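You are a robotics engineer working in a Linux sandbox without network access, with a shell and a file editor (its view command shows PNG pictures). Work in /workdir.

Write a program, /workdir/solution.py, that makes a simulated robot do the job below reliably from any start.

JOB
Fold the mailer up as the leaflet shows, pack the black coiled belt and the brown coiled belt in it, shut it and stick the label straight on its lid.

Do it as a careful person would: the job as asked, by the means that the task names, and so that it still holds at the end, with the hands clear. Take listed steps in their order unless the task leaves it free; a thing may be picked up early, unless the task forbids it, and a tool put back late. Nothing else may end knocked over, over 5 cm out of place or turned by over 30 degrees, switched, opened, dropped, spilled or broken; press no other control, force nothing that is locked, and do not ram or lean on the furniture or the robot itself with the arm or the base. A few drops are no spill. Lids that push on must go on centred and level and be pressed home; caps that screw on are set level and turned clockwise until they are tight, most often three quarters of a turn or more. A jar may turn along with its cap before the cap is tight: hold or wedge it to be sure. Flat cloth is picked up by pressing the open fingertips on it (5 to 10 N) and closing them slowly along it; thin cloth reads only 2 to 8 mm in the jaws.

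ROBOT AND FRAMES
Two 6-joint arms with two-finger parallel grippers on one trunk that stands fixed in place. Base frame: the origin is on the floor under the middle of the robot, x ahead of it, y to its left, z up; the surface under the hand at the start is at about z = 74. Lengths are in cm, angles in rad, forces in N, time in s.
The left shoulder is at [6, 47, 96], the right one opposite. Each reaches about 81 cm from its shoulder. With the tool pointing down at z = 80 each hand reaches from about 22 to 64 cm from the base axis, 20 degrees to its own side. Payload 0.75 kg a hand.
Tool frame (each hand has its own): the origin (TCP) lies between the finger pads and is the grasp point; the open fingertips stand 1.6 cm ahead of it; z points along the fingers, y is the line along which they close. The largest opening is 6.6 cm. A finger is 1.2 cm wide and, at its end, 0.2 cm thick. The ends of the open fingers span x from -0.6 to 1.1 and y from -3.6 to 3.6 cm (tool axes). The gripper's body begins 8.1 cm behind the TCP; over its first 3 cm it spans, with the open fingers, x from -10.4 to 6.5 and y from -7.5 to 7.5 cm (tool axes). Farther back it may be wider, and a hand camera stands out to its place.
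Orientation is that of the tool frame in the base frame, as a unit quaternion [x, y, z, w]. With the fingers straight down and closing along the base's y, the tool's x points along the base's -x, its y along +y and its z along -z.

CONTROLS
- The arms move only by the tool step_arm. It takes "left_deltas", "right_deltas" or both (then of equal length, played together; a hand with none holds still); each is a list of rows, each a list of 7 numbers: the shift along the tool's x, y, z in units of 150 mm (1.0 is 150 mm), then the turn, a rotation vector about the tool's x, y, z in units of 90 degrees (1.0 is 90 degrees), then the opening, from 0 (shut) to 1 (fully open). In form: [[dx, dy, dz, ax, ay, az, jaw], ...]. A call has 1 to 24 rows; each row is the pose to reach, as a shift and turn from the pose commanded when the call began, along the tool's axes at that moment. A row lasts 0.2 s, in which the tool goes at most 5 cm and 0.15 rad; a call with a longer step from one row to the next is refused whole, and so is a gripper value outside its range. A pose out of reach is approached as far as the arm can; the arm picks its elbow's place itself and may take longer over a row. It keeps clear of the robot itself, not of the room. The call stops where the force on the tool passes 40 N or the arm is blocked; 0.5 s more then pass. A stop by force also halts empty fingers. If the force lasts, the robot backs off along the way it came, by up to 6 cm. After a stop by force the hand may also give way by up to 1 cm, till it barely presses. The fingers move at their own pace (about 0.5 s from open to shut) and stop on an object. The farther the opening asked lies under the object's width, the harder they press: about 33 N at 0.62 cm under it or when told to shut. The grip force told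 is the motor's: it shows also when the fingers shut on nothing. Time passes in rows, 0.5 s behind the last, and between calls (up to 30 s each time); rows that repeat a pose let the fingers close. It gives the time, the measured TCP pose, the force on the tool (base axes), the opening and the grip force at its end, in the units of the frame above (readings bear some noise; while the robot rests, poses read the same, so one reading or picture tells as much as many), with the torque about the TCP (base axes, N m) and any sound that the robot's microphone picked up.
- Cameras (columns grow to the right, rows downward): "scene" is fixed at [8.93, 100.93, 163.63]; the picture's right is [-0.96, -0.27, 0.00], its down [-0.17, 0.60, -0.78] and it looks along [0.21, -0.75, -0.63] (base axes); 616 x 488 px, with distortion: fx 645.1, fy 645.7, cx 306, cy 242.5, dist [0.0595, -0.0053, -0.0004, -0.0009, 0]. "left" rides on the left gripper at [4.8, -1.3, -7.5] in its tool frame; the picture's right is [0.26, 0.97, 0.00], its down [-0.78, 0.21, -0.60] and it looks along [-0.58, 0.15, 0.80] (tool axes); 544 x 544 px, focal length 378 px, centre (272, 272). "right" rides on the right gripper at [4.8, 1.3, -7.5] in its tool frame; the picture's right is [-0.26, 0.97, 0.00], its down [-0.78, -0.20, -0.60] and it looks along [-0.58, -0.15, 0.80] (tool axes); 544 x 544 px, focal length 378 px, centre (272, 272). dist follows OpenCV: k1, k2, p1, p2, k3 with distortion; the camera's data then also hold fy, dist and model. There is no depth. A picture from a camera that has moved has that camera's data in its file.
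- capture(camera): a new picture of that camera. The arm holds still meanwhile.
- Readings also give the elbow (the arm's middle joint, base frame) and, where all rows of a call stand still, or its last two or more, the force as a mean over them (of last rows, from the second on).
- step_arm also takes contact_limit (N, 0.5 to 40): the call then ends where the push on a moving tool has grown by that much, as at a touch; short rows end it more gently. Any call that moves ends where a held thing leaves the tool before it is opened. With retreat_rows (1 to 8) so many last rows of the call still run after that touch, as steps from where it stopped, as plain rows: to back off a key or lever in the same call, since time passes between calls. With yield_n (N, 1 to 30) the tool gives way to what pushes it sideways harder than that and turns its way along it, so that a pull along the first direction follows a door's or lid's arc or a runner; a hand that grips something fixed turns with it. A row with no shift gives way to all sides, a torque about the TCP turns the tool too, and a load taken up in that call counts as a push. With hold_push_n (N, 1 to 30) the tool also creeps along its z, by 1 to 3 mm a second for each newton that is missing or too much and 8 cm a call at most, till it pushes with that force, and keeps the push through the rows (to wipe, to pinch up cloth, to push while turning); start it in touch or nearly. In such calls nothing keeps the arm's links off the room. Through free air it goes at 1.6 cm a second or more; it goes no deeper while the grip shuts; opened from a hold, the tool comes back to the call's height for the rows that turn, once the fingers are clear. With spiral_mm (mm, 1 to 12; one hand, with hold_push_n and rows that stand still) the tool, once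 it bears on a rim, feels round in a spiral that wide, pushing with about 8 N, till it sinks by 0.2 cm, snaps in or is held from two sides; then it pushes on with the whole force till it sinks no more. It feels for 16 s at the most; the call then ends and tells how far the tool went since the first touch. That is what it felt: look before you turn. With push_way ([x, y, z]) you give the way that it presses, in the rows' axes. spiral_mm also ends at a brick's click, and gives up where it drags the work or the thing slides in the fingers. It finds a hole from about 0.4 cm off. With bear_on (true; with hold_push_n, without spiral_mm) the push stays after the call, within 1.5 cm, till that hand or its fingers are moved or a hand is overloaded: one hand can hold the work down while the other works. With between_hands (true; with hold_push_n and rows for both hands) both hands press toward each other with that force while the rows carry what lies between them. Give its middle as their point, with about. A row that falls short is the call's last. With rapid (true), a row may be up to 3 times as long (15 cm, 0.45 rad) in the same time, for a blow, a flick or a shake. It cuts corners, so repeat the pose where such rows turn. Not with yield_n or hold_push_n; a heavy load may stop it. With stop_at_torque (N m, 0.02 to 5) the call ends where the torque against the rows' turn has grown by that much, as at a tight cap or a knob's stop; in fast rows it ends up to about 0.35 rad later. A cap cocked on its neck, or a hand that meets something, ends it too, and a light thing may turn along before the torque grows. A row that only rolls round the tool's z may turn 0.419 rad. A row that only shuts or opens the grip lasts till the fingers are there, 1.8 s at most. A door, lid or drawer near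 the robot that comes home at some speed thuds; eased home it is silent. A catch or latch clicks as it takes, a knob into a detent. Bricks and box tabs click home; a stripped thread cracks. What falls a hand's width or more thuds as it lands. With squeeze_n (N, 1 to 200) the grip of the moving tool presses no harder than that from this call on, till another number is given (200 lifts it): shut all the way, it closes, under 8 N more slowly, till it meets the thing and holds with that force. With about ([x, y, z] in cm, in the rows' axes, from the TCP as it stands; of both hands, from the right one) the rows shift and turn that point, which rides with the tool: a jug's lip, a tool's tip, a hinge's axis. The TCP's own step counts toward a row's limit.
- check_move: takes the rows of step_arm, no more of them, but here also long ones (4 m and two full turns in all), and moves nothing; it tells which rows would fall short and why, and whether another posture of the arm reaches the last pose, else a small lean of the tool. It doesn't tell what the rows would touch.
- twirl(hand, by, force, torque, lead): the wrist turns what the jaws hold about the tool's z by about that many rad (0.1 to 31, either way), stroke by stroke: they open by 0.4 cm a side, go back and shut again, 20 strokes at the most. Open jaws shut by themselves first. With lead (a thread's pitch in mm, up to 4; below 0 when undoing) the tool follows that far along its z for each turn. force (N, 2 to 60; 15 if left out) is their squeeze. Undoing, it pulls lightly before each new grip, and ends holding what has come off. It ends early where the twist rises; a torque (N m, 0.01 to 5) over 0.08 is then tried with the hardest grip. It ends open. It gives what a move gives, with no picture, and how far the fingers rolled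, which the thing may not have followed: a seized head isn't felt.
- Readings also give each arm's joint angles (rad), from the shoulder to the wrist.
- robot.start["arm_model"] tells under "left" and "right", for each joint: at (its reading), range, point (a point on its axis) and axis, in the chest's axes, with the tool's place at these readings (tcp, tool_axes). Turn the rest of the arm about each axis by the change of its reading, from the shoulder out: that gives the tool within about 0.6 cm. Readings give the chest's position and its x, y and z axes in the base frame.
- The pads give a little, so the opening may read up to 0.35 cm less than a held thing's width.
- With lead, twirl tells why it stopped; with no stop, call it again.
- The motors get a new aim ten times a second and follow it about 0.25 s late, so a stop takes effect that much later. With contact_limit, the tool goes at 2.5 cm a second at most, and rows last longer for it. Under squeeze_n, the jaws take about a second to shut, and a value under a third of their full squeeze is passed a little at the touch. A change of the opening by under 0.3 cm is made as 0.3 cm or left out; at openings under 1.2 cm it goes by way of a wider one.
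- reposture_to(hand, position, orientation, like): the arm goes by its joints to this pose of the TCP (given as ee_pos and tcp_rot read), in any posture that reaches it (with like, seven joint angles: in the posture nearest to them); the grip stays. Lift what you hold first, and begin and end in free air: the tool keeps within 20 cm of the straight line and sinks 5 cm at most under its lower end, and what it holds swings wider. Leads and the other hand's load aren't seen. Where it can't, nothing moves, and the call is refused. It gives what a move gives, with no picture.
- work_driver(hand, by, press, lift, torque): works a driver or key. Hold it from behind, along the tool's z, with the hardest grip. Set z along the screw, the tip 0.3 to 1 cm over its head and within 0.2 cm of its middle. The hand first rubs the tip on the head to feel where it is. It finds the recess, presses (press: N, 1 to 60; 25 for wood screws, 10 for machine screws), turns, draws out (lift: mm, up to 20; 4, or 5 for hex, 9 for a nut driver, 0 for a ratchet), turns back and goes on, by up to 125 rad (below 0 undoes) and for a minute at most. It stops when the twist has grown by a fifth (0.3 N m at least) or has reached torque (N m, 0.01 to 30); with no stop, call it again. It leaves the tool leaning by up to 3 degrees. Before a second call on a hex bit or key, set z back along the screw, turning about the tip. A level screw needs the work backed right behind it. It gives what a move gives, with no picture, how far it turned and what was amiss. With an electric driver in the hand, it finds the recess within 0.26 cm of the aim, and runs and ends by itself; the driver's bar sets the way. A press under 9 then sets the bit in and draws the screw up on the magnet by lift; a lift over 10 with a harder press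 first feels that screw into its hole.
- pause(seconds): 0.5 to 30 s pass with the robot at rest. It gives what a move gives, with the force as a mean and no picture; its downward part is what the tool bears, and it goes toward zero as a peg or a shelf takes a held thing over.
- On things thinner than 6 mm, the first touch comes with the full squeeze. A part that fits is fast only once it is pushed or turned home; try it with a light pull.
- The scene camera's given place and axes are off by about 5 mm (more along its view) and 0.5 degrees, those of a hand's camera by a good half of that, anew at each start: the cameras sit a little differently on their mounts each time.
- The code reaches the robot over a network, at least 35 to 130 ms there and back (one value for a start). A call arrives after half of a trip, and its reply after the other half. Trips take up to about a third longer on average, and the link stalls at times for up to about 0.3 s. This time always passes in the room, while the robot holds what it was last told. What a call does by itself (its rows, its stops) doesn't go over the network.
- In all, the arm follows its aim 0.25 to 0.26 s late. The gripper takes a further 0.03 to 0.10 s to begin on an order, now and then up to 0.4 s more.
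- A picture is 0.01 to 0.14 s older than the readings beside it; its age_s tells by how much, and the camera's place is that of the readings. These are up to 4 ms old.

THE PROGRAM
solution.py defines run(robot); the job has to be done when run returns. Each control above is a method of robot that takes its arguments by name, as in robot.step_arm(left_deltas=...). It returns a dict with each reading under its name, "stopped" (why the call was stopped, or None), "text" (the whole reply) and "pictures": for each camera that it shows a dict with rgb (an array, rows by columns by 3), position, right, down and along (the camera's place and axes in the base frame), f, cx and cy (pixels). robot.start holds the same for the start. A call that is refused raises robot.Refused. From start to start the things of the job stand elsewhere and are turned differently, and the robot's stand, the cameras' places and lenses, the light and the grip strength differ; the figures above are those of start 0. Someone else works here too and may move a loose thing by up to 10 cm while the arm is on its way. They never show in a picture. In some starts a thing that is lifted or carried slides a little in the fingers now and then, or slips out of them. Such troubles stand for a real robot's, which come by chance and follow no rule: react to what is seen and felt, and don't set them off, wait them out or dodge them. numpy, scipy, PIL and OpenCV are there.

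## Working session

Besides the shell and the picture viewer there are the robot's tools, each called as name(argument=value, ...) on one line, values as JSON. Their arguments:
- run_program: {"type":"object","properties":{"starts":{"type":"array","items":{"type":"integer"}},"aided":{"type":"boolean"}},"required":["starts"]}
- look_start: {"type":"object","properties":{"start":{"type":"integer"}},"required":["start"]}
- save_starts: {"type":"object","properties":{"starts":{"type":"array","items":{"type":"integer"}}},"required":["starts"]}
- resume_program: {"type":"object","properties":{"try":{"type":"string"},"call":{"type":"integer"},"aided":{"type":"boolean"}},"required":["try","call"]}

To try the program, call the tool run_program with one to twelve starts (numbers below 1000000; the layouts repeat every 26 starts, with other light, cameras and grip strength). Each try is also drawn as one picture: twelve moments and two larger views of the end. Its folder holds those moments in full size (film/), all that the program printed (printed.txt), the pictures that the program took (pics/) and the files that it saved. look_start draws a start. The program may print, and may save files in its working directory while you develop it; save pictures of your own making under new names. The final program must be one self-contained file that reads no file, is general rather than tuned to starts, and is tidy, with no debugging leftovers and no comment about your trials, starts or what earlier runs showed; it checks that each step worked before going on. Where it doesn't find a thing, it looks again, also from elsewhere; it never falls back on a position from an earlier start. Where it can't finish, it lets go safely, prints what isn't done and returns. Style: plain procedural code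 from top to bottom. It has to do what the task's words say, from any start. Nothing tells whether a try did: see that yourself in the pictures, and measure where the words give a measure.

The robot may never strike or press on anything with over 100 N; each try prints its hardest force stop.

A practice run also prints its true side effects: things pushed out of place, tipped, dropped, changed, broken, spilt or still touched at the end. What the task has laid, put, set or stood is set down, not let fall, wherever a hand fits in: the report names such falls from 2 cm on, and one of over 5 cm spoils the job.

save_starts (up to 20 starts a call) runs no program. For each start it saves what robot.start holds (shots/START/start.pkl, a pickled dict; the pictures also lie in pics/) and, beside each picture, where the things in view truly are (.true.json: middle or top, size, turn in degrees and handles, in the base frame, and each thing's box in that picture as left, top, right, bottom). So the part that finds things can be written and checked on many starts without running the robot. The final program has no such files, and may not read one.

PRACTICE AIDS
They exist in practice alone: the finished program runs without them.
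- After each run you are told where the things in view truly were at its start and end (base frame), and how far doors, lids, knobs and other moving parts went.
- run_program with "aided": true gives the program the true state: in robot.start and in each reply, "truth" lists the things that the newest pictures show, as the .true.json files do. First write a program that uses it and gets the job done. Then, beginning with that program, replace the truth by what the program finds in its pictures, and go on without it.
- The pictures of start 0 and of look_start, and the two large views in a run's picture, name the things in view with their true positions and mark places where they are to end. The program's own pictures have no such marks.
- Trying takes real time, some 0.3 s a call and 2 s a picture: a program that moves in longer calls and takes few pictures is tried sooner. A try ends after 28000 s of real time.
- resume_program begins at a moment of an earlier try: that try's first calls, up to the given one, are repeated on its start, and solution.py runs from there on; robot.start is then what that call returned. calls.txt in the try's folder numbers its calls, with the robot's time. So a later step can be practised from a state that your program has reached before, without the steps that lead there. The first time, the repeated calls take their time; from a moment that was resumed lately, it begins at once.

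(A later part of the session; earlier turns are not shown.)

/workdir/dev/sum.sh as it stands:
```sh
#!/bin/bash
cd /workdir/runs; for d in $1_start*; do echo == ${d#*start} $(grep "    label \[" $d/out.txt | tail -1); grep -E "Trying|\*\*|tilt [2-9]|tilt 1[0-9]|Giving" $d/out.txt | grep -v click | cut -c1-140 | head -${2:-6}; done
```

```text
truly, parts that move: mailer right back ear turns from 90 (shut) to 0 (open) degrees: 0 at the start, -18 to 154.7 on the way, 89.5 at the end; mailer right lid wing turns from 90 (shut) to 0 (open) degrees: 0 at the start, -0.8 to 167.6 on the way, 99.6 at the end; mailer back wall turns from 90 (shut) to 0 (open) degrees: -0 at the start, -0 to 102.9 on the way, 91.2 at the end; mailer lid turns from 90 (shut) to 0 (open) degrees: -0 at the start, -10.9 to 91.5 on the way, 91.5 at the end; mailer right outer wall turns from 90 (shut) to 0 (open) degrees: -0 at the start, -10.4 to 90.5 on the way, 89.6 at the end; mailer right wall top turns from 90 (shut) to 0 (open) degrees: -0 at the start, -1.1 to 99.4 on the way, 94.8 at the end; mailer right inner wall turns from 90 (shut) to 0 (open) degrees: -0 at the start, -0 to 110.4 on the way, 84.5 at the end; mailer tuck flap turns from 90 (shut) to 0 (open) degrees: -0 at the start, -0 to 116.9 on the way, 88.1 at the end

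start 299: the program ran to its end; ended at 1363 s after 528 calls; force stops 0; side effects: none; picture: runs/096_start299/film.png
truly, at the start (base frame, cm): mailer middle [35.5, 10.8, 74.1], turned -108.0 degrees; coiled belt middle [27.7, 33.9, 74.9], turned 91.0 degrees; mailer inside top [35.9, 10.6, 74.3], turned -108.0 degrees; coiled belt middle [63.1, 28.2, 74.9], turned -100.0 degrees; label middle [57.7, -28.0, 81.5], turned -106.0 degrees; mailer left front ear middle [31.2, 23.4, 74.1], turned to -0.0 degrees (shut 90.0, open 0.0); mailer right inner wall middle [30.0, -6.7, 74.1], turned to -0.0 degrees (shut 90.0, open 0.0); mailer right wall top middle [31.0, -3.6, 74.1], turned to -0.0 degrees (shut 90.0, open 0.0); mailer left outer wall middle [39.1, 22.0, 74.1], turned to -0.0 degrees (shut 90.0, open 0.0); mailer left wall top middle [40.1, 25.1, 74.1], turned to -0.0 degrees (shut 90.0, open 0.0); mailer right outer wall middle [32.0, -0.5, 74.1], turned to -0.0 degrees (shut 90.0, open 0.0); mailer left inner wall middle [41.1, 28.2, 74.1], turned to -0.0 degrees (shut 90.0, open 0.0); mailer right front ear middle [24.7, 2.9, 74.1], turned to -0.0 degrees (shut 90.0, open 0.0); mailer front wall middle [27.9, 13.2, 74.1], turned to 0.0 degrees (shut 90.0, open 0.0); mailer right back ear middle [39.9, -1.9, 74.1], turned to 0.0 degrees (shut 90.0, open 0.0); mailer left back ear middle [46.4, 18.6, 74.1], turned to 0.0 degrees (shut 90.0, open 0.0)
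truly, at the end (base frame, cm): label middle [40.5, 4.0, 80.0], turned -84.0 degrees; mailer left wall top middle [39.7, 15.0, 80.0], turned to 93.6 degrees (shut 90.0, open 0.0); coiled belt middle [48.4, 35.8, 74.9], turned -130.0 degrees; mailer left outer wall middle [39.6, 15.3, 77.1], turned to 89.5 degrees (shut 90.0, open 0.0); mailer left inner wall middle [39.7, 14.6, 77.1], turned to 85.7 degrees (shut 90.0, open 0.0); mailer left lid wing middle [39.9, 13.9, 77.7], turned to 98.8 degrees (shut 90.0, open 0.0); mailer lid middle [40.5, 6.5, 79.8], turned to 91.5 degrees (shut 90.0, open 0.0); mailer front wall middle [35.3, 6.0, 77.1], turned to 89.3 degrees (shut 90.0, open 0.0); mailer tuck flap middle [35.6, 6.0, 77.0], turned to 88.1 degrees (shut 90.0, open 0.0); mailer back wall middle [45.6, 7.0, 77.1], turned to 91.2 degrees (shut 90.0, open 0.0); mailer right wall top middle [41.3, -2.0, 80.0], turned to 94.8 degrees (shut 90.0, open 0.0); label feeder middle [61.9, -29.2, 77.7], turned -106.0 degrees; mailer right outer wall middle [41.4, -2.3, 77.1], turned to 89.6 degrees (shut 90.0, open 0.0); mailer right inner wall middle [41.3, -1.6, 77.1], turned to 84.5 degrees (shut 90.0, open 0.0)
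truly, parts that move: mailer left front ear turns from 90 (shut) to 0 (open) degrees: -0 at the start, -27.9 to 142.1 on the way, 89.4 at the end; mailer right inner wall turns from 90 (shut) to 0 (open) degrees: -0 at the start, -0 to 109.1 on the way, 84.5 at the end; mailer right wall top turns from 90 (shut) to 0 (open) degrees: -0 at the start, -1.1 to 99.2 on the way, 94.8 at the end; mailer left outer wall turns from 90 (shut) to 0 (open) degrees: -0 at the start, -0.9 to 90.5 on the way, 89.5 at the end; mailer left wall top turns from 90 (shut) to 0 (open) degrees: -0 at the start, -0.2 to 96.2 on the way, 93.6 at the end; mailer right outer wall turns from 90 (shut) to 0 (open) degrees: -0 at the start, -9.5 to 90.5 on the way, 89.6 at the end; mailer left inner wall turns from 90 (shut) to 0 (open) degrees: -0 at the start, -0.2 to 109.4 on the way, 85.7 at the end; mailer right front ear turns from 90 (shut) to 0 (open) degrees: -0 at the start, -27.9 to 136.8 on the way, 89.4 at the end

start 300: the program ran to its end; ended at 1595 s after 610 calls; force stops 0; side effects: none; picture: runs/096_start300/film.png
truly, at the start (base frame, cm): mailer middle [32.5, 7.7, 74.1], turned -115.0 degrees; coiled belt middle [52.5, 46.4, 74.9], turned 90.0 degrees; mailer inside top [32.8, 7.6, 74.3], turned -115.0 degrees; coiled belt middle [53.4, 19.2, 74.9], turned 160.0 degrees; label middle [51.4, -16.2, 81.5], turned -68.0 degrees; coiled belt middle [43.4, 40.8, 74.9], turned -130.0 degrees; mailer right outer wall middle [27.5, -3.0, 74.1], turned to -0.0 degrees (shut 90.0, open 0.0); mailer right wall top middle [26.2, -6.0, 74.1], turned to -0.0 degrees (shut 90.0, open 0.0); mailer right back ear middle [35.2, -5.3, 74.1], turned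 to 0.0 degrees (shut 90.0, open 0.0); mailer right inner wall middle [24.8, -8.9, 74.1], turned to -0.0 degrees (shut 90.0, open 0.0); mailer right front ear middle [20.7, 1.3, 74.1], turned to -0.0 degrees (shut 90.0, open 0.0); mailer left inner wall middle [40.1, 24.3, 74.1], turned to -0.0 degrees (shut 90.0, open 0.0); mailer back wall middle [39.8, 4.3, 74.1], turned to -0.0 degrees (shut 90.0, open 0.0); mailer front wall middle [25.1, 11.1, 74.1], turned to 0.0 degrees (shut 90.0, open 0.0); mailer left wall top middle [38.8, 21.4, 74.1], turned to -0.0 degrees (shut 90.0, open 0.0); mailer right lid wing middle [42.9, -7.9, 74.1], turned to 0.0 degrees (shut 90.0, open 0.0)
truly, at the end (base frame, cm): label middle [42.1, 8.1, 80.0], turned -67.0 degrees; mailer left wall top middle [37.9, 18.5, 80.1], turned to 86.0 degrees (shut 90.0, open 0.0); coiled belt middle [43.4, 40.8, 74.9], turned -130.0 degrees; mailer left outer wall middle [37.8, 18.8, 77.1], turned to 89.5 degrees (shut 90.0, open 0.0); mailer left inner wall middle [38.1, 18.1, 77.2], turned to 93.3 degrees (shut 90.0, open 0.0); mailer left lid wing middle [38.5, 17.4, 77.7], turned to 99.4 degrees (shut 90.0, open 0.0); mailer lid middle [41.2, 10.6, 79.8], turned to 91.5 degrees (shut 90.0, open 0.0); mailer front wall middle [36.4, 8.6, 77.1], turned to 89.3 degrees (shut 90.0, open 0.0); mailer tuck flap middle [36.7, 8.7, 77.0], turned to 88.1 degrees (shut 90.0, open 0.0); mailer back wall middle [45.9, 12.6, 77.1], turned to 91.2 degrees (shut 90.0, open 0.0); label feeder middle [55.4, -14.5, 77.7], turned -68.0 degrees; mailer right wall top middle [44.5, 2.7, 80.0], turned to 94.8 degrees (shut 90.0, open 0.0); mailer right inner wall middle [44.4, 3.1, 77.1], turned to 84.5 degrees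 (shut 90.0, open 0.0); mailer right outer wall middle [44.6, 2.4, 77.1], turned to 89.6 degrees (shut 90.0, open 0.0)
truly, parts that move: mailer right outer wall turns from 90 (shut) to 0 (open) degrees: -0 at the start, -10.5 to 90.4 on the way, 89.6 at the end; mailer right wall top turns from 90 (shut) to 0 (open) degrees: -0 at the start, -0.4 to 98.9 on the way, 94.8 at the end; mailer right back ear turns from 90 (shut) to 0 (open) degrees: 0 at the start, -19.4 to 150.4 on the way, 89.5 at the end; mailer right inner wall turns from 90 (shut) to 0 (open) degrees: -0 at the start, -0.5 to 109.3 on the way, 84.5 at the end; mailer right front ear turns from 90 (shut) to 0 (open) degrees: -0 at the start, -13.6 to 149 on the way, 89.4 at the end; mailer left inner wall turns from 90 (shut) to 0 (open) degrees: -0 at the start, -0 to 110.4 on the way, 93.3 at the end; mailer back wall turns from 90 (shut) to 0 (open) degrees: -0 at the start, -0 to 102.3 on the way, 91.2 at the end; mailer front wall turns from 90 (shut) to 0 (open) degrees: 0 at the start, 0 to 141.4 on the way, 89.3 at the end
```

```bash
cd /workdir && dev/sum.sh 096 2>&1 | cut -c1-220 | head -120
```

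```text
== 286 label [-0.17 -2.42 6. ] 1 3 [79.8, 80.2]
Trying to find the things: the flat mailer is not seen
== 287 label [ 0.18 -2.57 6. ] 0 3 [79.8, 80.2]
== 288
  ** raise_back_wall/pick_up_back_wall t=190 stopped in row 3 (right hand) : the force on the tool passed its limit at 40 N (the readings ar
Trying to lock the left wall: fold ears did not work
Trying to lock the left wall: fold ears did not work
Trying to lock the left wall: lift side wall did not work
Trying to lock the left wall: lift side wall did not work
Trying to lock the left wall: lift side wall did not work
== 290 label [-0.16 -2.34 6. ] 3 3 [79.8, 80.2]
== 292 label [-0.06 -2.63 6. ] 1 3 [79.8, 80.2]
== 293 label [ 0.01 -2.62 6. ] 0 3 [79.8, 80.2]
Trying to stand the front wall up: pry front wall did not work
== 294 label [ 0.09 -2.4 6. ] 1 3 [79.8, 80.2]
== 296 label [-0.08 -2.44 6. ] 1 3 [79.8, 80.2]
== 297 label [ 0.05 -2.87 6. ] 0 3 [79.8, 80.2]
== 298 label [-0.06 -2.58 6. ] 2 3 [79.8, 80.2]
== 299 label [-0.17 -2.53 6. ] 1 3 [79.8, 80.2]
== 300 label [-0.12 -2.82 6. ] 0 3 [79.8, 80.2]
```

```bash
cd /workdir && wc runs/096_start288/out.txt && tail -70 runs/096_start288/out.txt | cut -c1-220
```

```text
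  84  547 4245 runs/096_start288/out.txt
    stand_back_wall/drag lags [ 0.86  0.12 -0.01] [ 0.18 -0.37  0.01] [  1.26   5.5  -20.93] [  5.3   -0.43 -13.29]
fold_mailer/stand_back_wall t=392 #170 |  
fold_mailer/stand_back_wall t=442 #185 | lbe=-18 rbe=-6 
fold_mailer/build_side t=499 #206 moved [  1.9  -0.6 -10.5] | back=68 lfe=9 lbe=80 
Trying to lock the left wall: fold ears did not work
fold_mailer/recover t=528 #217 |  
fold_mailer/recover t=542 #222 |  
fold_mailer/build_side t=585 #237 moved [  1.7  -1.1 -11.7] | lfe=21 
Trying to lock the left wall: fold ears did not work
fold_mailer/recover t=612 #247 |  
fold_mailer/recover t=626 #252 |  
  >> fold_ears ('left',) [44.6  6.5 -4.3] 0.0
    build_side/drag drag ([-3, 18], np.float64(0.1)) ([-3, 18], np.float64(0.1))
    build_side/drag lags [ 0.93  0.58 -0.01] [ 0.35  0.14 -0.01] [ -0.34   3.14 -20.62] [  2.43  -6.33 -20.4 ]
fold_mailer/build_side t=686 #277 |  
fold_mailer/build_side t=724 #291 | front=74 lfe=96 
build_side/right_long_walls t=748 #301 |  
build_side/right_long_walls t=780 #311 |  
    lift_side_wall/pry pry -3.8 12.5 0.24
fold_mailer/build_side t=831 #330 | lo=0 lt=0 li=0 
Trying to lock the left wall: lift side wall did not work
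fold_mailer/recover t=861 #341 |  
fold_mailer/recover t=877 #346 |  
    lift_side_wall/pry pry -4.14 12.5 2.02
fold_mailer/build_side t=940 #370 | front=77 back=78 lo=0 lt=0 li=1 
Trying to lock the left wall: lift side wall did not work
fold_mailer/recover t=971 #381 |  
fold_mailer/recover t=986 #386 |  
build_side/right_long_walls t=1030 #401 |  
build_side/right_long_walls t=1067 #411 |  
    lift_side_wall/pry pry -4.3 12.5 1.08
fold_mailer/build_side t=1120 #430 | lo=0 lt=0 li=0 
Trying to lock the left wall: lift side wall did not work
fold_mailer/recover t=1150 #441 |  
fold_mailer/recover t=1165 #446 |  
    lift_side_wall/pry pry -4.5 12.5 3.16
fold_mailer/build_side t=1229 #470 | front=73 back=77 lo=0 lt=0 li=1 
Trying to lock the left wall: lift side wall did not work
fold_mailer/recover t=1262 #481 |  
fold_mailer/recover t=1277 #486 |  
build_side/right_long_walls t=1328 #501 |  
build_side/right_long_walls t=1372 #511 |  
    lift_side_wall/pry pry -4.49 12.5 1.47
fold_mailer/build_side t=1423 #530 | back=81 lo=0 lt=0 li=0 
Trying to lock the left wall: lift side wall did not work
fold_mailer/recover t=1455 #541 |  
fold_mailer/recover t=1470 #546 |  
    lift_side_wall/pry pry -4.58 12.5 3.42
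fold_mailer/build_side t=1533 #570 | front=73 back=77 lo=0 lt=0 li=1 
Trying to lock the left wall: lift side wall did not work
fold_mailer/recover t=1564 #581 |  
fold_mailer/recover t=1578 #586 |  
Giving up: could not lock the left wall.  Not done: folding the mailer, packing the belts, shutting the lid, sticking the label on.
Traceback (most recent call last):
  File "solution.py", line 2394, in run
    steps[0][1]()
    ~~~~~~~~~~~^^
  File "solution.py", line 2360, in fold_mailer
    fold_first_corner()
    ~~~~~~~~~~~~~~~~~^^
  File "solution.py", line 2350, in fold_first_corner
    lock_side('left')
    ~~~~~~~~~^^^^^^^^
  File "solution.py", line 2343, in lock_side
    ensure(f'lock the {h} wall', lambda: h in S['locked'] and side_stands(h), build_side, h)
    ~~~~~~^^^^^^^^^^^^^^^^^^^^^^^^^^^^^^^^^^^^^^^^^^^^^^^^^^^^^^^^^^^^^^^^^^^^^^^^^^^^^^^^^^
  File "solution.py", line 2317, in ensure
    raise Trouble('could not ' + what)
<run_path>.Trouble: could not lock the left wall
```

```bash
cd /workdir && head -16 runs/096_start288/out.txt | cut -c1-250; ls runs/096_start288 | head -30; grep -n "^def " src/g_fold.py src/f_hold.py src/y_main.py src/e_track.py
```

```text
    calibrate/calibrate calibrated 0.45
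    parking_place/handy handy 0.0
    parking_place/handy handy 0.0
get_ready t=151 #74 |  
    pick_up_back_wall/pry pry -0.29 45.0 0.09
  ** raise_back_wall/pick_up_back_wall t=190 stopped in row 3 (right hand) : the force on the tool passed its limit at 40 N (the readings are from 
  >> crease_back_wall ('left',) [46.8  7.4 -1.4] 0.15
fold_mailer/raise_back_wall t=230 #106 moved [-1.2 -1.1 -6.5] | lbe=25  AGREE 0.23 tilt 1
fold_mailer/raise_back_wall t=256 #114 moved [-0.3 -1.2 -1.3] |  
    pry_front_wall/pry pry -0.17 66.0 -0.17
fold_mailer/stand_front_wall t=297 #133 | front=30 
fold_mailer/stand_front_wall t=337 #146 | lfe=-5 rfe=-6 
  >> overfold_back_wall ('left',) [46.5  7.8  1.9] 0.15
    stand_back_wall/drag drag ([-3, 18], np.float64(0.1)) ([-3, 18], np.float64(0.1))
    stand_back_wall/drag lags [ 0.86  0.12 -0.01] [ 0.18 -0.37  0.01] [  1.26   5.5  -20.93] [  5.3   -0.43 -13.29]
fold_mailer/stand_back_wall t=392 #170 |  
calls.txt
film
film.png
log.pkl
moves.pkl
out.txt
pics
printed.txt
s106.pkl
s114.pkl
s133.pkl
s146.pkl
s170.pkl
s185.pkl
s206.pkl
s217.pkl
s222.pkl
s237.pkl
s247.pkl
s252.pkl
s277.pkl
s291.pkl
s301.pkl
s311.pkl
s330.pkl
s341.pkl
s346.pkl
s370.pkl
s381.pkl
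s386.pkl
src/g_fold.py:3:def ear_grip(h, x, slant):
src/g_fold.py:7:def hold_back_wall(h):
src/g_fold.py:11:def pick_up_back_wall(h):
src/g_fold.py:25:def crease_back_wall(h):
src/g_fold.py:34:def raise_back_wall():
src/g_fold.py:47:def hold_for_front_wall(h):
src/g_fold.py:51:def pry_front_wall(h):
src/g_fold.py:56:def overfold_front_wall(h):
src/g_fold.py:77:def stand_front_wall(h):
src/g_fold.py:83:def overfold_back_wall(h):
src/g_fold.py:94:def hold_side_flap(h):
src/g_fold.py:98:def stand_back_wall(h):
src/g_fold.py:105:def fold_ear(h, wall):
src/g_fold.py:125:def fold_ears(h):
src/g_fold.py:131:def right_front_wall(h):
src/g_fold.py:145:def right_back_wall(h):
src/g_fold.py:159:def lift_side_wall(h):
src/g_fold.py:177:def roll_side_wall(h):
src/g_fold.py:211:def latch_side_wall(h, R):
src/g_fold.py:230:def press_side_wall(h):
src/g_fold.py:239:def side_stands(h):
src/g_fold.py:243:def hold_for_side(h):
src/g_fold.py:250:def right_long_walls(h):
src/g_fold.py:256:def build_side(h):
src/g_fold.py:271:def fold_tuck_flap(h):
src/g_fold.py:281:def fold_wing(h):
src/g_fold.py:299:def fold_lid_flaps(h):
src/f_hold.py:3:def raised(pose, by):
src/f_hold.py:7:def drawn_back(pose, by):
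src/f_hold.py:11:def touch_down(h, point, R, jaw, finger=0):
src/f_hold.py:25:def hold(h, point, R, force, jaw=0.0):
src/f_hold.py:33:def lift_off(h, height=3.0):
src/f_hold.py:38:def pinch(h, pose, jaw, run):
src/f_hold.py:45:def let_go(h, jaw, run=5):
src/f_hold.py:50:def grip_side_wall(h):
src/f_hold.py:57:def release(h):
src/f_hold.py:68:def sliding_push(h, a, b):
src/f_hold.py:74:def carry(place):
src/f_hold.py:89:def drag(place):
src/f_hold.py:126:def make_room(*steps, rounds=3):
src/f_hold.py:147:def take_over(h):
src/f_hold.py:158:def own(h, name):
src/f_hold.py:163:def angle(h, name):
src/f_hold.py:167:def bent(h, fold):
src/f_hold.py:171:def expect(h, fold):
src/f_hold.py:175:def spot(h, name, point, fold):
src/f_hold.py:180:def axes(h, name, fold):
src/f_hold.py:185:def bend(h, folds, pose_for, step=1.5):
src/f_hold.py:195:def pinched(h, name, point, R):
src/f_hold.py:200:def pitched(out, pitch, finger, side=0):
src/f_hold.py:206:def pry(h, foot, out, reach, finger, top, force):
src/f_hold.py:240:def scoop(h, foot, out, reach, finger, pitch, depth, side=0):
src/f_hold.py:253:def do(h, holding, step, done, *later):
src/y_main.py:6:def works(what, step, *args):
src/y_main.py:16:def back_off(h):
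src/y_main.py:22:def clear_hands():
src/y_main.py:30:def recover():
src/y_main.py:46:def ensure(what, done, step, *args):
src/y_main.py:57:def look_around():
src/y_main.py:68:def get_ready():
src/y_main.py:79:def lock_side(h):
src/y_main.py:83:def fold_first_corner():
src/y_main.py:90:def fold_the_rest():
src/y_main.py:96:def fold_mailer():
src/y_main.py:101:def make_room_to_finish():
src/y_main.py:111:def pack_belts():
src/y_main.py:117:def shut_lid():
src/y_main.py:121:def label_lid():
src/y_main.py:125:def run(robot):
src/e_track.py:18:def limits(name):
src/e_track.py:30:def blank_chart():
src/e_track.py:38:def charted(points):
src/e_track.py:43:def panel_edges():
src/e_track.py:61:def panel_frames(states):
src/e_track.py:73:def robot_mask(view):
src/e_track.py:84:def read_card(view):
src/e_track.py:101:def outline_score(view, frames, shifts):
src/e_track.py:115:def edge_weights(view, frames):
src/e_track.py:136:def edge_pixels(view, frames, shifts):
src/e_track.py:146:def edge_score(view, frames, shifts, weights, blur):
src/e_track.py:155:def fit_mailer(views, expected):
src/e_track.py:215:def agreement(views, state):
src/e_track.py:225:def track(views):
src/e_track.py:235:def observe(h):
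```

```bash
cd /workdir && cat src/y_main.py; cat dev/pics.py dev/mv.py
```

```text
# ---------------------------------------------------------------- the job

TO_PACK = ('black', 'brown')


def works(what, step, *args):
    """Whether a step goes through without a mishap."""
    try:
        step(*args)
    except (Trouble, S['robot'].Refused) as trouble:
        print(f'Trying to {what}: {trouble}')
        return False
    return True


def back_off(h):
    release(h)
    move(step=1.5, options=dict(squeeze_n=200), **{h: drawn_back(S[h]['goal'], 5)})
    park(h)


def clear_hands():
    """Let go of the mailer and of a belt, and draw both hands back."""
    for h in HANDS:
        for _ in range(3):
            if works(f'draw the {h} hand back', back_off, h):
                break


def recover():
    """After a mishap, draw back and look at the mailer afresh from both sides; without it there is no going on."""
    clear_hands()
    if 'room' not in S:
        return
    seen = False
    for h in HANDS[::-1]:
        if not S[h]['holds']:
            found = works('see the mailer', observe, h)
            if not found or not works(f'park the {h} hand', park, h):
                clear_hands()
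            seen = seen or found
    if not seen:
        raise Trouble('the mailer is nowhere to be seen')


def ensure(what, done, step, *args):
    """Try a step, harder each time, until it is seen to be done."""
    for S['effort'] in (0, 1, 2, 3, 3, 3, 3, 3):
        if done():
            return
        if not works(what, step, *args):
            recover()
    if not done():
        raise Trouble('could not ' + what)


def look_around():
    move(step=4, left=park_pose('left'), right=park_pose('right'))
    start = [view_of(name, pic) for name, pic in S['robot'].start['pictures'].items()]
    S['box'] = find_blank(overview(S['effort']) if S['effort'] else start)
    if S['box'] is None:
        raise Trouble('the flat mailer is not seen')
    if not survey(calibrate() + overview(S['effort'])):
        raise Trouble('the label or a belt is not seen')
    map_room()


def get_ready():
    ensure('find the things', lambda: 'room' in S, look_around)
    busy = busy_area()
    for colour in sorted(TO_PACK, key=lambda colour: -busy.query(S['belts'][colour])[0]):
        place = parking_place(colour, busy)
        ensure(f'put the {colour} belt aside', lambda: np.linalg.norm(S['belts'][colour] - place) < 1
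               or busy.query(S['belts'][colour])[0] > 4.2, move_belt, colour, place)
    if not works('see the mailer', observe, 'left'):
        recover()


def lock_side(h):
    ensure(f'lock the {h} wall', lambda: h in S['locked'] and side_stands(h), build_side, h)


def fold_first_corner():
    ensure('raise the back wall', lambda: S['fold']['back'] > 35, raise_back_wall)
    ensure('stand the front wall up', lambda: S['fold']['front'] > 78, stand_front_wall, 'left')
    ensure('stand the back wall up', lambda: S['fold']['back'] > 75, stand_back_wall, 'left')
    lock_side('left')


def fold_the_rest():
    lock_side('right')
    for h in HANDS[::-1]:
        ensure(f'fold the {h} wing', lambda: angle(h, 'tuck') > 52 and angle(h, 'wing') > 86, fold_lid_flaps, h)


def fold_mailer():
    fold_first_corner()
    fold_the_rest()


def make_room_to_finish():
    take_over('right')
    make_room((release, 'right'), (lower_into_mailer, 'left', 3.1), (lower_into_mailer, 'left', -3.1),
              (shut_mailer, 'left'), (lay_label, 'right'), (press_label, 'left'))
    release('right')
    park('right')
    observe('left')
    S['placed'] = True


def pack_belts():
    ensure('make room for packing', lambda: 'placed' in S, make_room_to_finish)
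    for colour in TO_PACK:
        ensure(f'pack the {colour} belt', lambda: colour in S['inside'], pack_belt, colour)


def shut_lid():
    ensure('shut the lid', lambda: S['fold']['lid'] > 86 and S['fold']['tuck'] > 75, shut_mailer, 'left')


def label_lid():
    ensure('stick the label on', lambda: S['stuck'], stick_label)


def run(robot):
    begin(robot)
    steps = [('finding the things', get_ready), ('folding the mailer', fold_mailer), ('packing the belts', pack_belts),
             ('shutting the lid', shut_lid), ('sticking the label on', label_lid)]
    try:
        while steps:
            steps[0][1]()
            steps.pop(0)
    except Exception as trouble:
        print(f'Giving up: {trouble}.  Not done: {", ".join(what for what, _ in steps)}.')
        if S['right']['holds'] == 'label':
            works('put the label back', put_back_label, 'right')
    clear_hands()
"""python3 dev/pics.py RUN CALL... : logged pictures at or before these calls"""
exec(open('/workdir/dev/lib.py').read())
L=load_log(sys.argv[1]); tiles=[]
for c in sys.argv[2:]:
    e=[e for e in L if e['call']<=int(c)][-1]; im=raw(e).copy(); im=np.uint8(255*(im/255.)**0.8)
    cv2.putText(im,'%d %s'%(e['call'],e['tag'][-30:]),(4,16),0,0.5,(255,255,0),1); tiles.append(cv2.resize(im,(420,420),interpolation=cv2.INTER_AREA))
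sheet(tiles,min(3,len(tiles)))
"""python3 dev/mv.py RUN CALL0 CALL1 [hand]: the logged moves"""
exec(open('/workdir/dev/lib.py').read())
M=pickle.load(open(rundir(sys.argv[1])+'/moves.pkl','rb')); a,b=int(sys.argv[2]),int(sys.argv[3]); np.set_printoptions(precision=1)
for m in M:
    for h in sys.argv[4:] or HANDS:
        e=m[h]
        if a<=e['call']<=b and (e['moved'] or sys.argv[4:]):
            S['box']=e['box']; g=Pose(*e['goal']); p,R=e['true']; B=mirror(h)@box_axes().T
            tp=lambda p,R,j: mirror(h)@to_box(p+R@tip_in_tool(j,0))
            print('#%d'%e['call'],h[0],e['tag'].split('/')[-1][:14],'goal',tp(g.p,g.R,g.jaw),'off',tp(p,R,g.jaw)-tp(g.p,g.R,g.jaw),'push',(B@g.push).round(),'F',(B@np.array(e['F'])).round(),'gap %.1f'%e['gap'],'STOP' if e['stopped'] else '')
```

```bash
cd /workdir && sed -n 1,270p src/g_fold.py
```

```text
# ---------------------------------------------------------------- the long walls

def ear_grip(h, x, slant):
    return pinched(h, 'back ear', [x, 10.05, CARD / 2], frame([-sin(slant), -cos(slant), 0], -Z))


def hold_back_wall(h):
    hold(h, [7.6, 3, CARD], leaning(0, 30, 0), 28)


def pick_up_back_wall(h):
    """Get the flat back ear between the fingers and lift the wall by it."""
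    S['flat'] = False
    if angle(h, 'back ear') < 8:
        pry(h, [7.6, 8.48], Y, 4.57, 1, 45, 12 + 2 * S['effort'])
    scoop(h, [7.4, 8.48], Y, 4.57, 1, 35, 3.0, side=-35)
    expect(h, {'back ear': 55})
    move(step=1.2, rest=2, **{h: ear_grip(h, 7.4, 35)({})})
    S[h]['holds'] = 'pinch'
    release(OTHER[h])
    park(OTHER[h])
    bend(h, [{'back': 45, 'back ear': 32}, {'back': 75, 'back ear': 18}], ear_grip(h, 7.4, 35))


def crease_back_wall(h):
    """Bend the wall so far that it stays half up, which leaves room for a hand over the floor."""
    bend(h, [{'back': 104, 'back ear': 13}], ear_grip(h, 7.4, 35))
    wait(10)
    bend(h, [{'back': 64, 'back ear': 25}], ear_grip(h, 7.4, 35))
    let_go(h, 0.6)
    expect(h, {'back': 54, 'back ear': 32})


def raise_back_wall():
    h = 'left'
    if 'rehearsal' not in S or S['rehearsal']['sliding']:
        costs = {h: best_place([(hold_back_wall, OTHER[h]), (pick_up_back_wall, h)])[0] for h in HANDS}
        h = 'left' if costs['left'] <= costs['right'] + 1 else 'right'
    make_room((hold_back_wall, OTHER[h]), (pick_up_back_wall, h))
    hold_back_wall(OTHER[h])
    pick_up_back_wall(h)
    make_room((crease_back_wall, h), rounds=1)
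    crease_back_wall(h)
    observe(h)


def hold_for_front_wall(h):
    hold(h, [3.5, 7, CARD], leaning(0, 38, 40), 28)


def pry_front_wall(h):
    pry(h, [-5.15, -2.6], -X, 5.85, -1, 66, 18 + S['effort'])
    expect(h, {'front': 25})


def overfold_front_wall(h):
    """Push the wall far past upright, so that it springs back to upright."""
    R, rest = pitched(-X, 20, -1, -8), angle(h, 'front')

    def pushing(fold, force=1):
        a = fold['front']
        point = spot(h, 'front', [-5.15 - np.interp(a, [8, 30, 60], [5.6, 5.0, 4.5]), -2.2, -0.1], fold)
        return at(h, point, R, 0.5, -1, force * a / 25 * axes(h, 'front', fold)[:, 2])
    if rest < 40:
        level = touch_down(h, [-11.9, -2.2, 0], R, 0.5, -1)
        move(step=0.4, **{h: at(h, [-10.8, -2.2, level], R, 0.5, -1, -3 * Z)})
    else:
        travel(h, drawn_back(pushing({'front': rest - 20}), 3))
    expect(h, {'front': 8 if rest < 40 else rest - 20})
    bend(h, [{'front': a} for a in (30, 60, 90, 150 + 2 * S['effort']) if a > rest - 20], pushing, step=0.8)
    wait(10)
    bend(h, [{'front': 100}, {'front': 74}], lambda fold: pushing(fold, 0))
    expect(h, {'front': 86})
    lift_off(h, 4)


def stand_front_wall(h):
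    do(h, hold_for_front_wall, pry_front_wall, lambda: angle(h, 'front') > 7)
    do(h, hold_for_front_wall, overfold_front_wall, lambda: angle(h, 'front') > 78)
    release(OTHER[h])


def overfold_back_wall(h):
    grip = ear_grip(h, 8.4, 30)
    pinch(h, grip({}), 0.45, 5.5)
    halfway = {'back': 120, 'back ear': -45}
    bend(h, [{'back': 90, 'back ear': -12}, halfway, {'back': 154 + 3 * S['effort'], 'back ear': -68}], grip)
    wait(10)
    bend(h, [halfway, {'back': 88, 'back ear': -15}], grip)
    let_go(h, 0.3)
    expect(h, {'back': 82, 'back ear': -8})


def hold_side_flap(h):
    hold(h, [0, 17, CARD], leaning(-8, 25, 90), 24)


def stand_back_wall(h):
    do(h, hold_side_flap, overfold_back_wall, lambda: angle(h, 'back') > 75)
    release(OTHER[h])


# ---------------------------------------------------------------- the side walls

def fold_ear(h, wall):
    name, out = wall + ' ear', 1 if wall == 'back' else -1

    def pushing(fold):
        a = fold[name]
        point = [out * np.interp(a, [30, 120], [6.3, 7.0]), np.interp(a, [0, 90], [12.1, 11.8]), -0.6]
        R = leaning(np.interp(a, [60, 120], [-4, -17 * out]), 48, 35)
        return at(h, spot(h, name, point, fold) + np.clip(a / 150, 0, 0.5) * Z, R)
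    start = {name: angle(h, name) - 18}
    behind = pushing(start)._replace(p=pushing(start).p + out * box_axes()[:, 0])
    travel(h, drawn_back(behind, 5))
    move(**{h: behind})
    expect(h, start)
    bend(h, [{name: 60}, {name: 160 + 3 * S['effort']}], pushing, step=1)
    wait(8)
    bend(h, [{name: 72}], pushing)
    expect(h, {name: 88})
    let_go(h, 0.0)


def fold_ears(h):
    for wall in ('back', 'front'):
        if angle(h, wall + ' ear') < 76:
            fold_ear(h, wall)


def right_front_wall(h):
    def pushing(fold):
        return at(h, spot(h, 'front', [-8.6, 3, -0.5], fold), leaning(-20, 10, 90))
    start = {'front': angle(h, 'front') - 14}
    travel(h, drawn_back(pushing(start), 5))
    move(**{h: pushing(start)})
    expect(h, start)
    bend(h, [{'front': 99}], pushing, step=0.6)
    wait(3 + 8 * S['effort'])
    bend(h, [{'front': 70}], pushing)
    expect(h, {'front': 86})
    let_go(h, 0.0, 8)


def right_back_wall(h):
    def pushing(fold, aside=0):
        return at(h, spot(h, 'wing', [17.3, 10.8 + aside, -0.5], fold), leaning(0, 48, 105))
    start = {'back': angle(h, 'back') - 9}
    travel(h, pushing(start, 5))
    move(**{h: pushing(start)})
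    expect(h, start)
    bend(h, [{'back': 94, 'lid': 10}], pushing, step=0.8)
    wait(10 + 6 * S['effort'])
    bend(h, [{'back': 76, 'lid': 0}], pushing)
    move(**{h: pushing({}, 6)})
    expect(h, {'back': 84})


def lift_side_wall(h):
    """Pry the flat side flap up by its end and lift it so that its creases stay bent."""
    def lifting(fold):
        d = np.interp(fold['outer'] + fold['top'], [40, 100], [3.4, 1.4])
        return at(h, spot(h, 'inner', [-2.2, 15.4 + d, -0.1], fold), pitched(Y, 40, 1, fold['outer'] / 7), 1.0, 1,
                  np.interp(fold['top'], [10, 30], [0, 5]) * axes(h, 'inner', fold)[:, 2])
    if spot(h, 'inner', [0, 20.8, 0], {})[2] < 1.5:
        pry(h, [-2.2, 15.4], Y, 5.4, 1, 50, 15 + S['effort'])
    scoop(h, [-2.2, 15.4], Y, 5.4, 1, 40, 2.0)
    expect(h, {'outer': 0, 'top': 0, 'inner': 50})
    bend(h, [{'outer': 40, 'top': 8, 'inner': 20}, {'outer': 90, 'top': 15, 'inner': 22}, {'top': 45, 'inner': 28},
             {'top': 88, 'inner': 30}], lifting, step=1)
    wait(5)
    bend(h, [{'outer': 85, 'top': 50, 'inner': 15}, {'outer': 35, 'top': 40, 'inner': 10}], lifting)
    let_go(h, 1.0, 7)
    expect(h, {'outer': 48, 'top': 55, 'inner': 15})


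def roll_side_wall(h):
    """Roll the flap over the ears with one finger, and close the other on the outer wall once it is below its top.

    A flap that is curled already gives that finger no hold, so the outer one shoves it upright first.
    """
    R = leaning(-8, 0, -90)

    def rolling(fold, beyond=GAP):
        facing = fold['outer'] + fold['top'] + fold['inner']
        point = spot(h, 'inner', [-1, 15.4 + np.interp(facing, [140, 203, 230], [2.6, 3.2, 3.9]), -0.1], fold)
        return at(h, point, R, min(1, (8.8 + beyond - point[1]) / GAP), 1, np.interp(facing, [170, 200], [0, -3]) * Z)

    def shoving(y):
        return at(h, [-1, y, 3.6], leaning(-18, 42, -90), 0.97, -1)
    first = {'outer': angle(h, 'outer') - 12, 'top': angle(h, 'top'), 'inner': angle(h, 'inner')}
    over = {'outer': 91, 'top': 88, 'inner': 24}
    if first['top'] + first['inner'] > 92:
        travel(h, drawn_back(shoving(13), 5))
        move(step=0.6, rest=1, **{h: [shoving(13), shoving(9.1), rolling(over, 0.4)]})
        expect(h, over)
    else:
        travel(h, rolling(first)._replace(p=rolling(first).p + 1.5 * SIDE[h] * box_axes()[:, 1]))
        expect(h, first)
        bend(h, [{'outer': 92, 'top': 65, 'inner': 22}, over], rolling, step=1)
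        if tip(h, 1)[2] > 5.4:
            move(**{h: S[h]['goal']._replace(push=-7 * Z)})
        move(step=0.4, rest=1, **{h: [rolling(over, beyond) for beyond in (2.5, 1.8, 1.1, 0.4)]})
    note('closed', tip(h, 1))
    bend(h, [{'outer': 90, 'top': 86, 'inner': 76}], lambda fold: rolling(fold, 0.4), step=1)
    expect(h, {'top': 90, 'inner': 90})
    latch_side_wall(h, R)
    let_go(h, 0.4, 7)


def latch_side_wall(h, R):
    """Squeeze the double wall and draw it down till its tab clicks."""
    def astride(z, jaw=0.0, push=0):
        return at(h, [-1, 8.48 - 0.85 * jaw, z], R, jaw, push=-push * Z)
    clicks = S['clicks']
    for level in (2.3, 1.8, 1.4):
        move(step=0.4, rest=2, **{h: [astride(level - 0.2, 0.33), astride(level + 0.2)]})
        note('squeezed', gap(h), tip(h))
        if gap(h) < 1.15 or 'rehearsal' in S:
            break
    for squeeze in (9, 18, 28, 32) if 0.6 < gap(h) < 1.15 and tip(h)[2] < 4 else ():
        move(rest=4, options=dict(squeeze_n=squeeze), **{h: astride(level + 0.2)})
        move(step=0.25, **{h: [astride(z, push=5 + 0.6 * squeeze) for z in (level, level - 0.6)]})
        note('drawn', gap(h), tip(h))
        move(options=dict(squeeze_n=200), **{h: [astride(level - 0.4, 0.2), astride(level + 0.2, 0.2)]})
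        if S['clicks'] > clicks:
            return S['locked'].add(h)


def press_side_wall(h):
    R, clicks = leaning(-8, 0, -45), S['clicks']
    travel(h, at(h, [-1, 8.35, 9], R))
    move(step=0.5, **{h: [at(h, [-1, 8.35, 6.3], R), at(h, [-1, 8.35, 6.2], R, push=-(26 + 3 * S['effort']) * Z)]})
    lift_off(h)
    if S['clicks'] > clicks or S['effort'] > 1 or 'rehearsal' in S:
        S['locked'].add(h)


def side_stands(h):
    return angle(h, 'outer') > 80 and angle(h, 'top') + angle(h, 'inner') > 165


def hold_for_side(h):
    if h in S['locked']:
        grip_side_wall(h)
    else:
        hold(h, [-0.8, 7, CARD], leaning(-10, 42, 103), 26)


def right_long_walls(h):
    """A side only locks over ears whose walls stand nearly upright."""
    for name, step in (('front', right_front_wall), ('back', right_back_wall)):
        do(h, hold_for_side, step, lambda: S['locked'] or angle(h, name) > 82.5 - S['effort'])


def build_side(h):
    if OTHER[h] in S['locked']:
        take_over(OTHER[h])
    if not side_stands(h):
        do(h, hold_for_side, fold_ears, lambda: min(angle(h, 'front ear'), angle(h, 'back ear')) > 75)
        right_long_walls(h)
        do(h, hold_for_side, lift_side_wall, lambda: angle(h, 'outer') > 35 and angle(h, 'top') > 33,
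           roll_side_wall, press_side_wall)
        right_long_walls(h)
        do(h, hold_for_side, roll_side_wall, lambda: side_stands(h))
    do(h, hold_for_side, press_side_wall, lambda: h in S['locked'] and side_stands(h))


# ---------------------------------------------------------------- the lid's flaps
```

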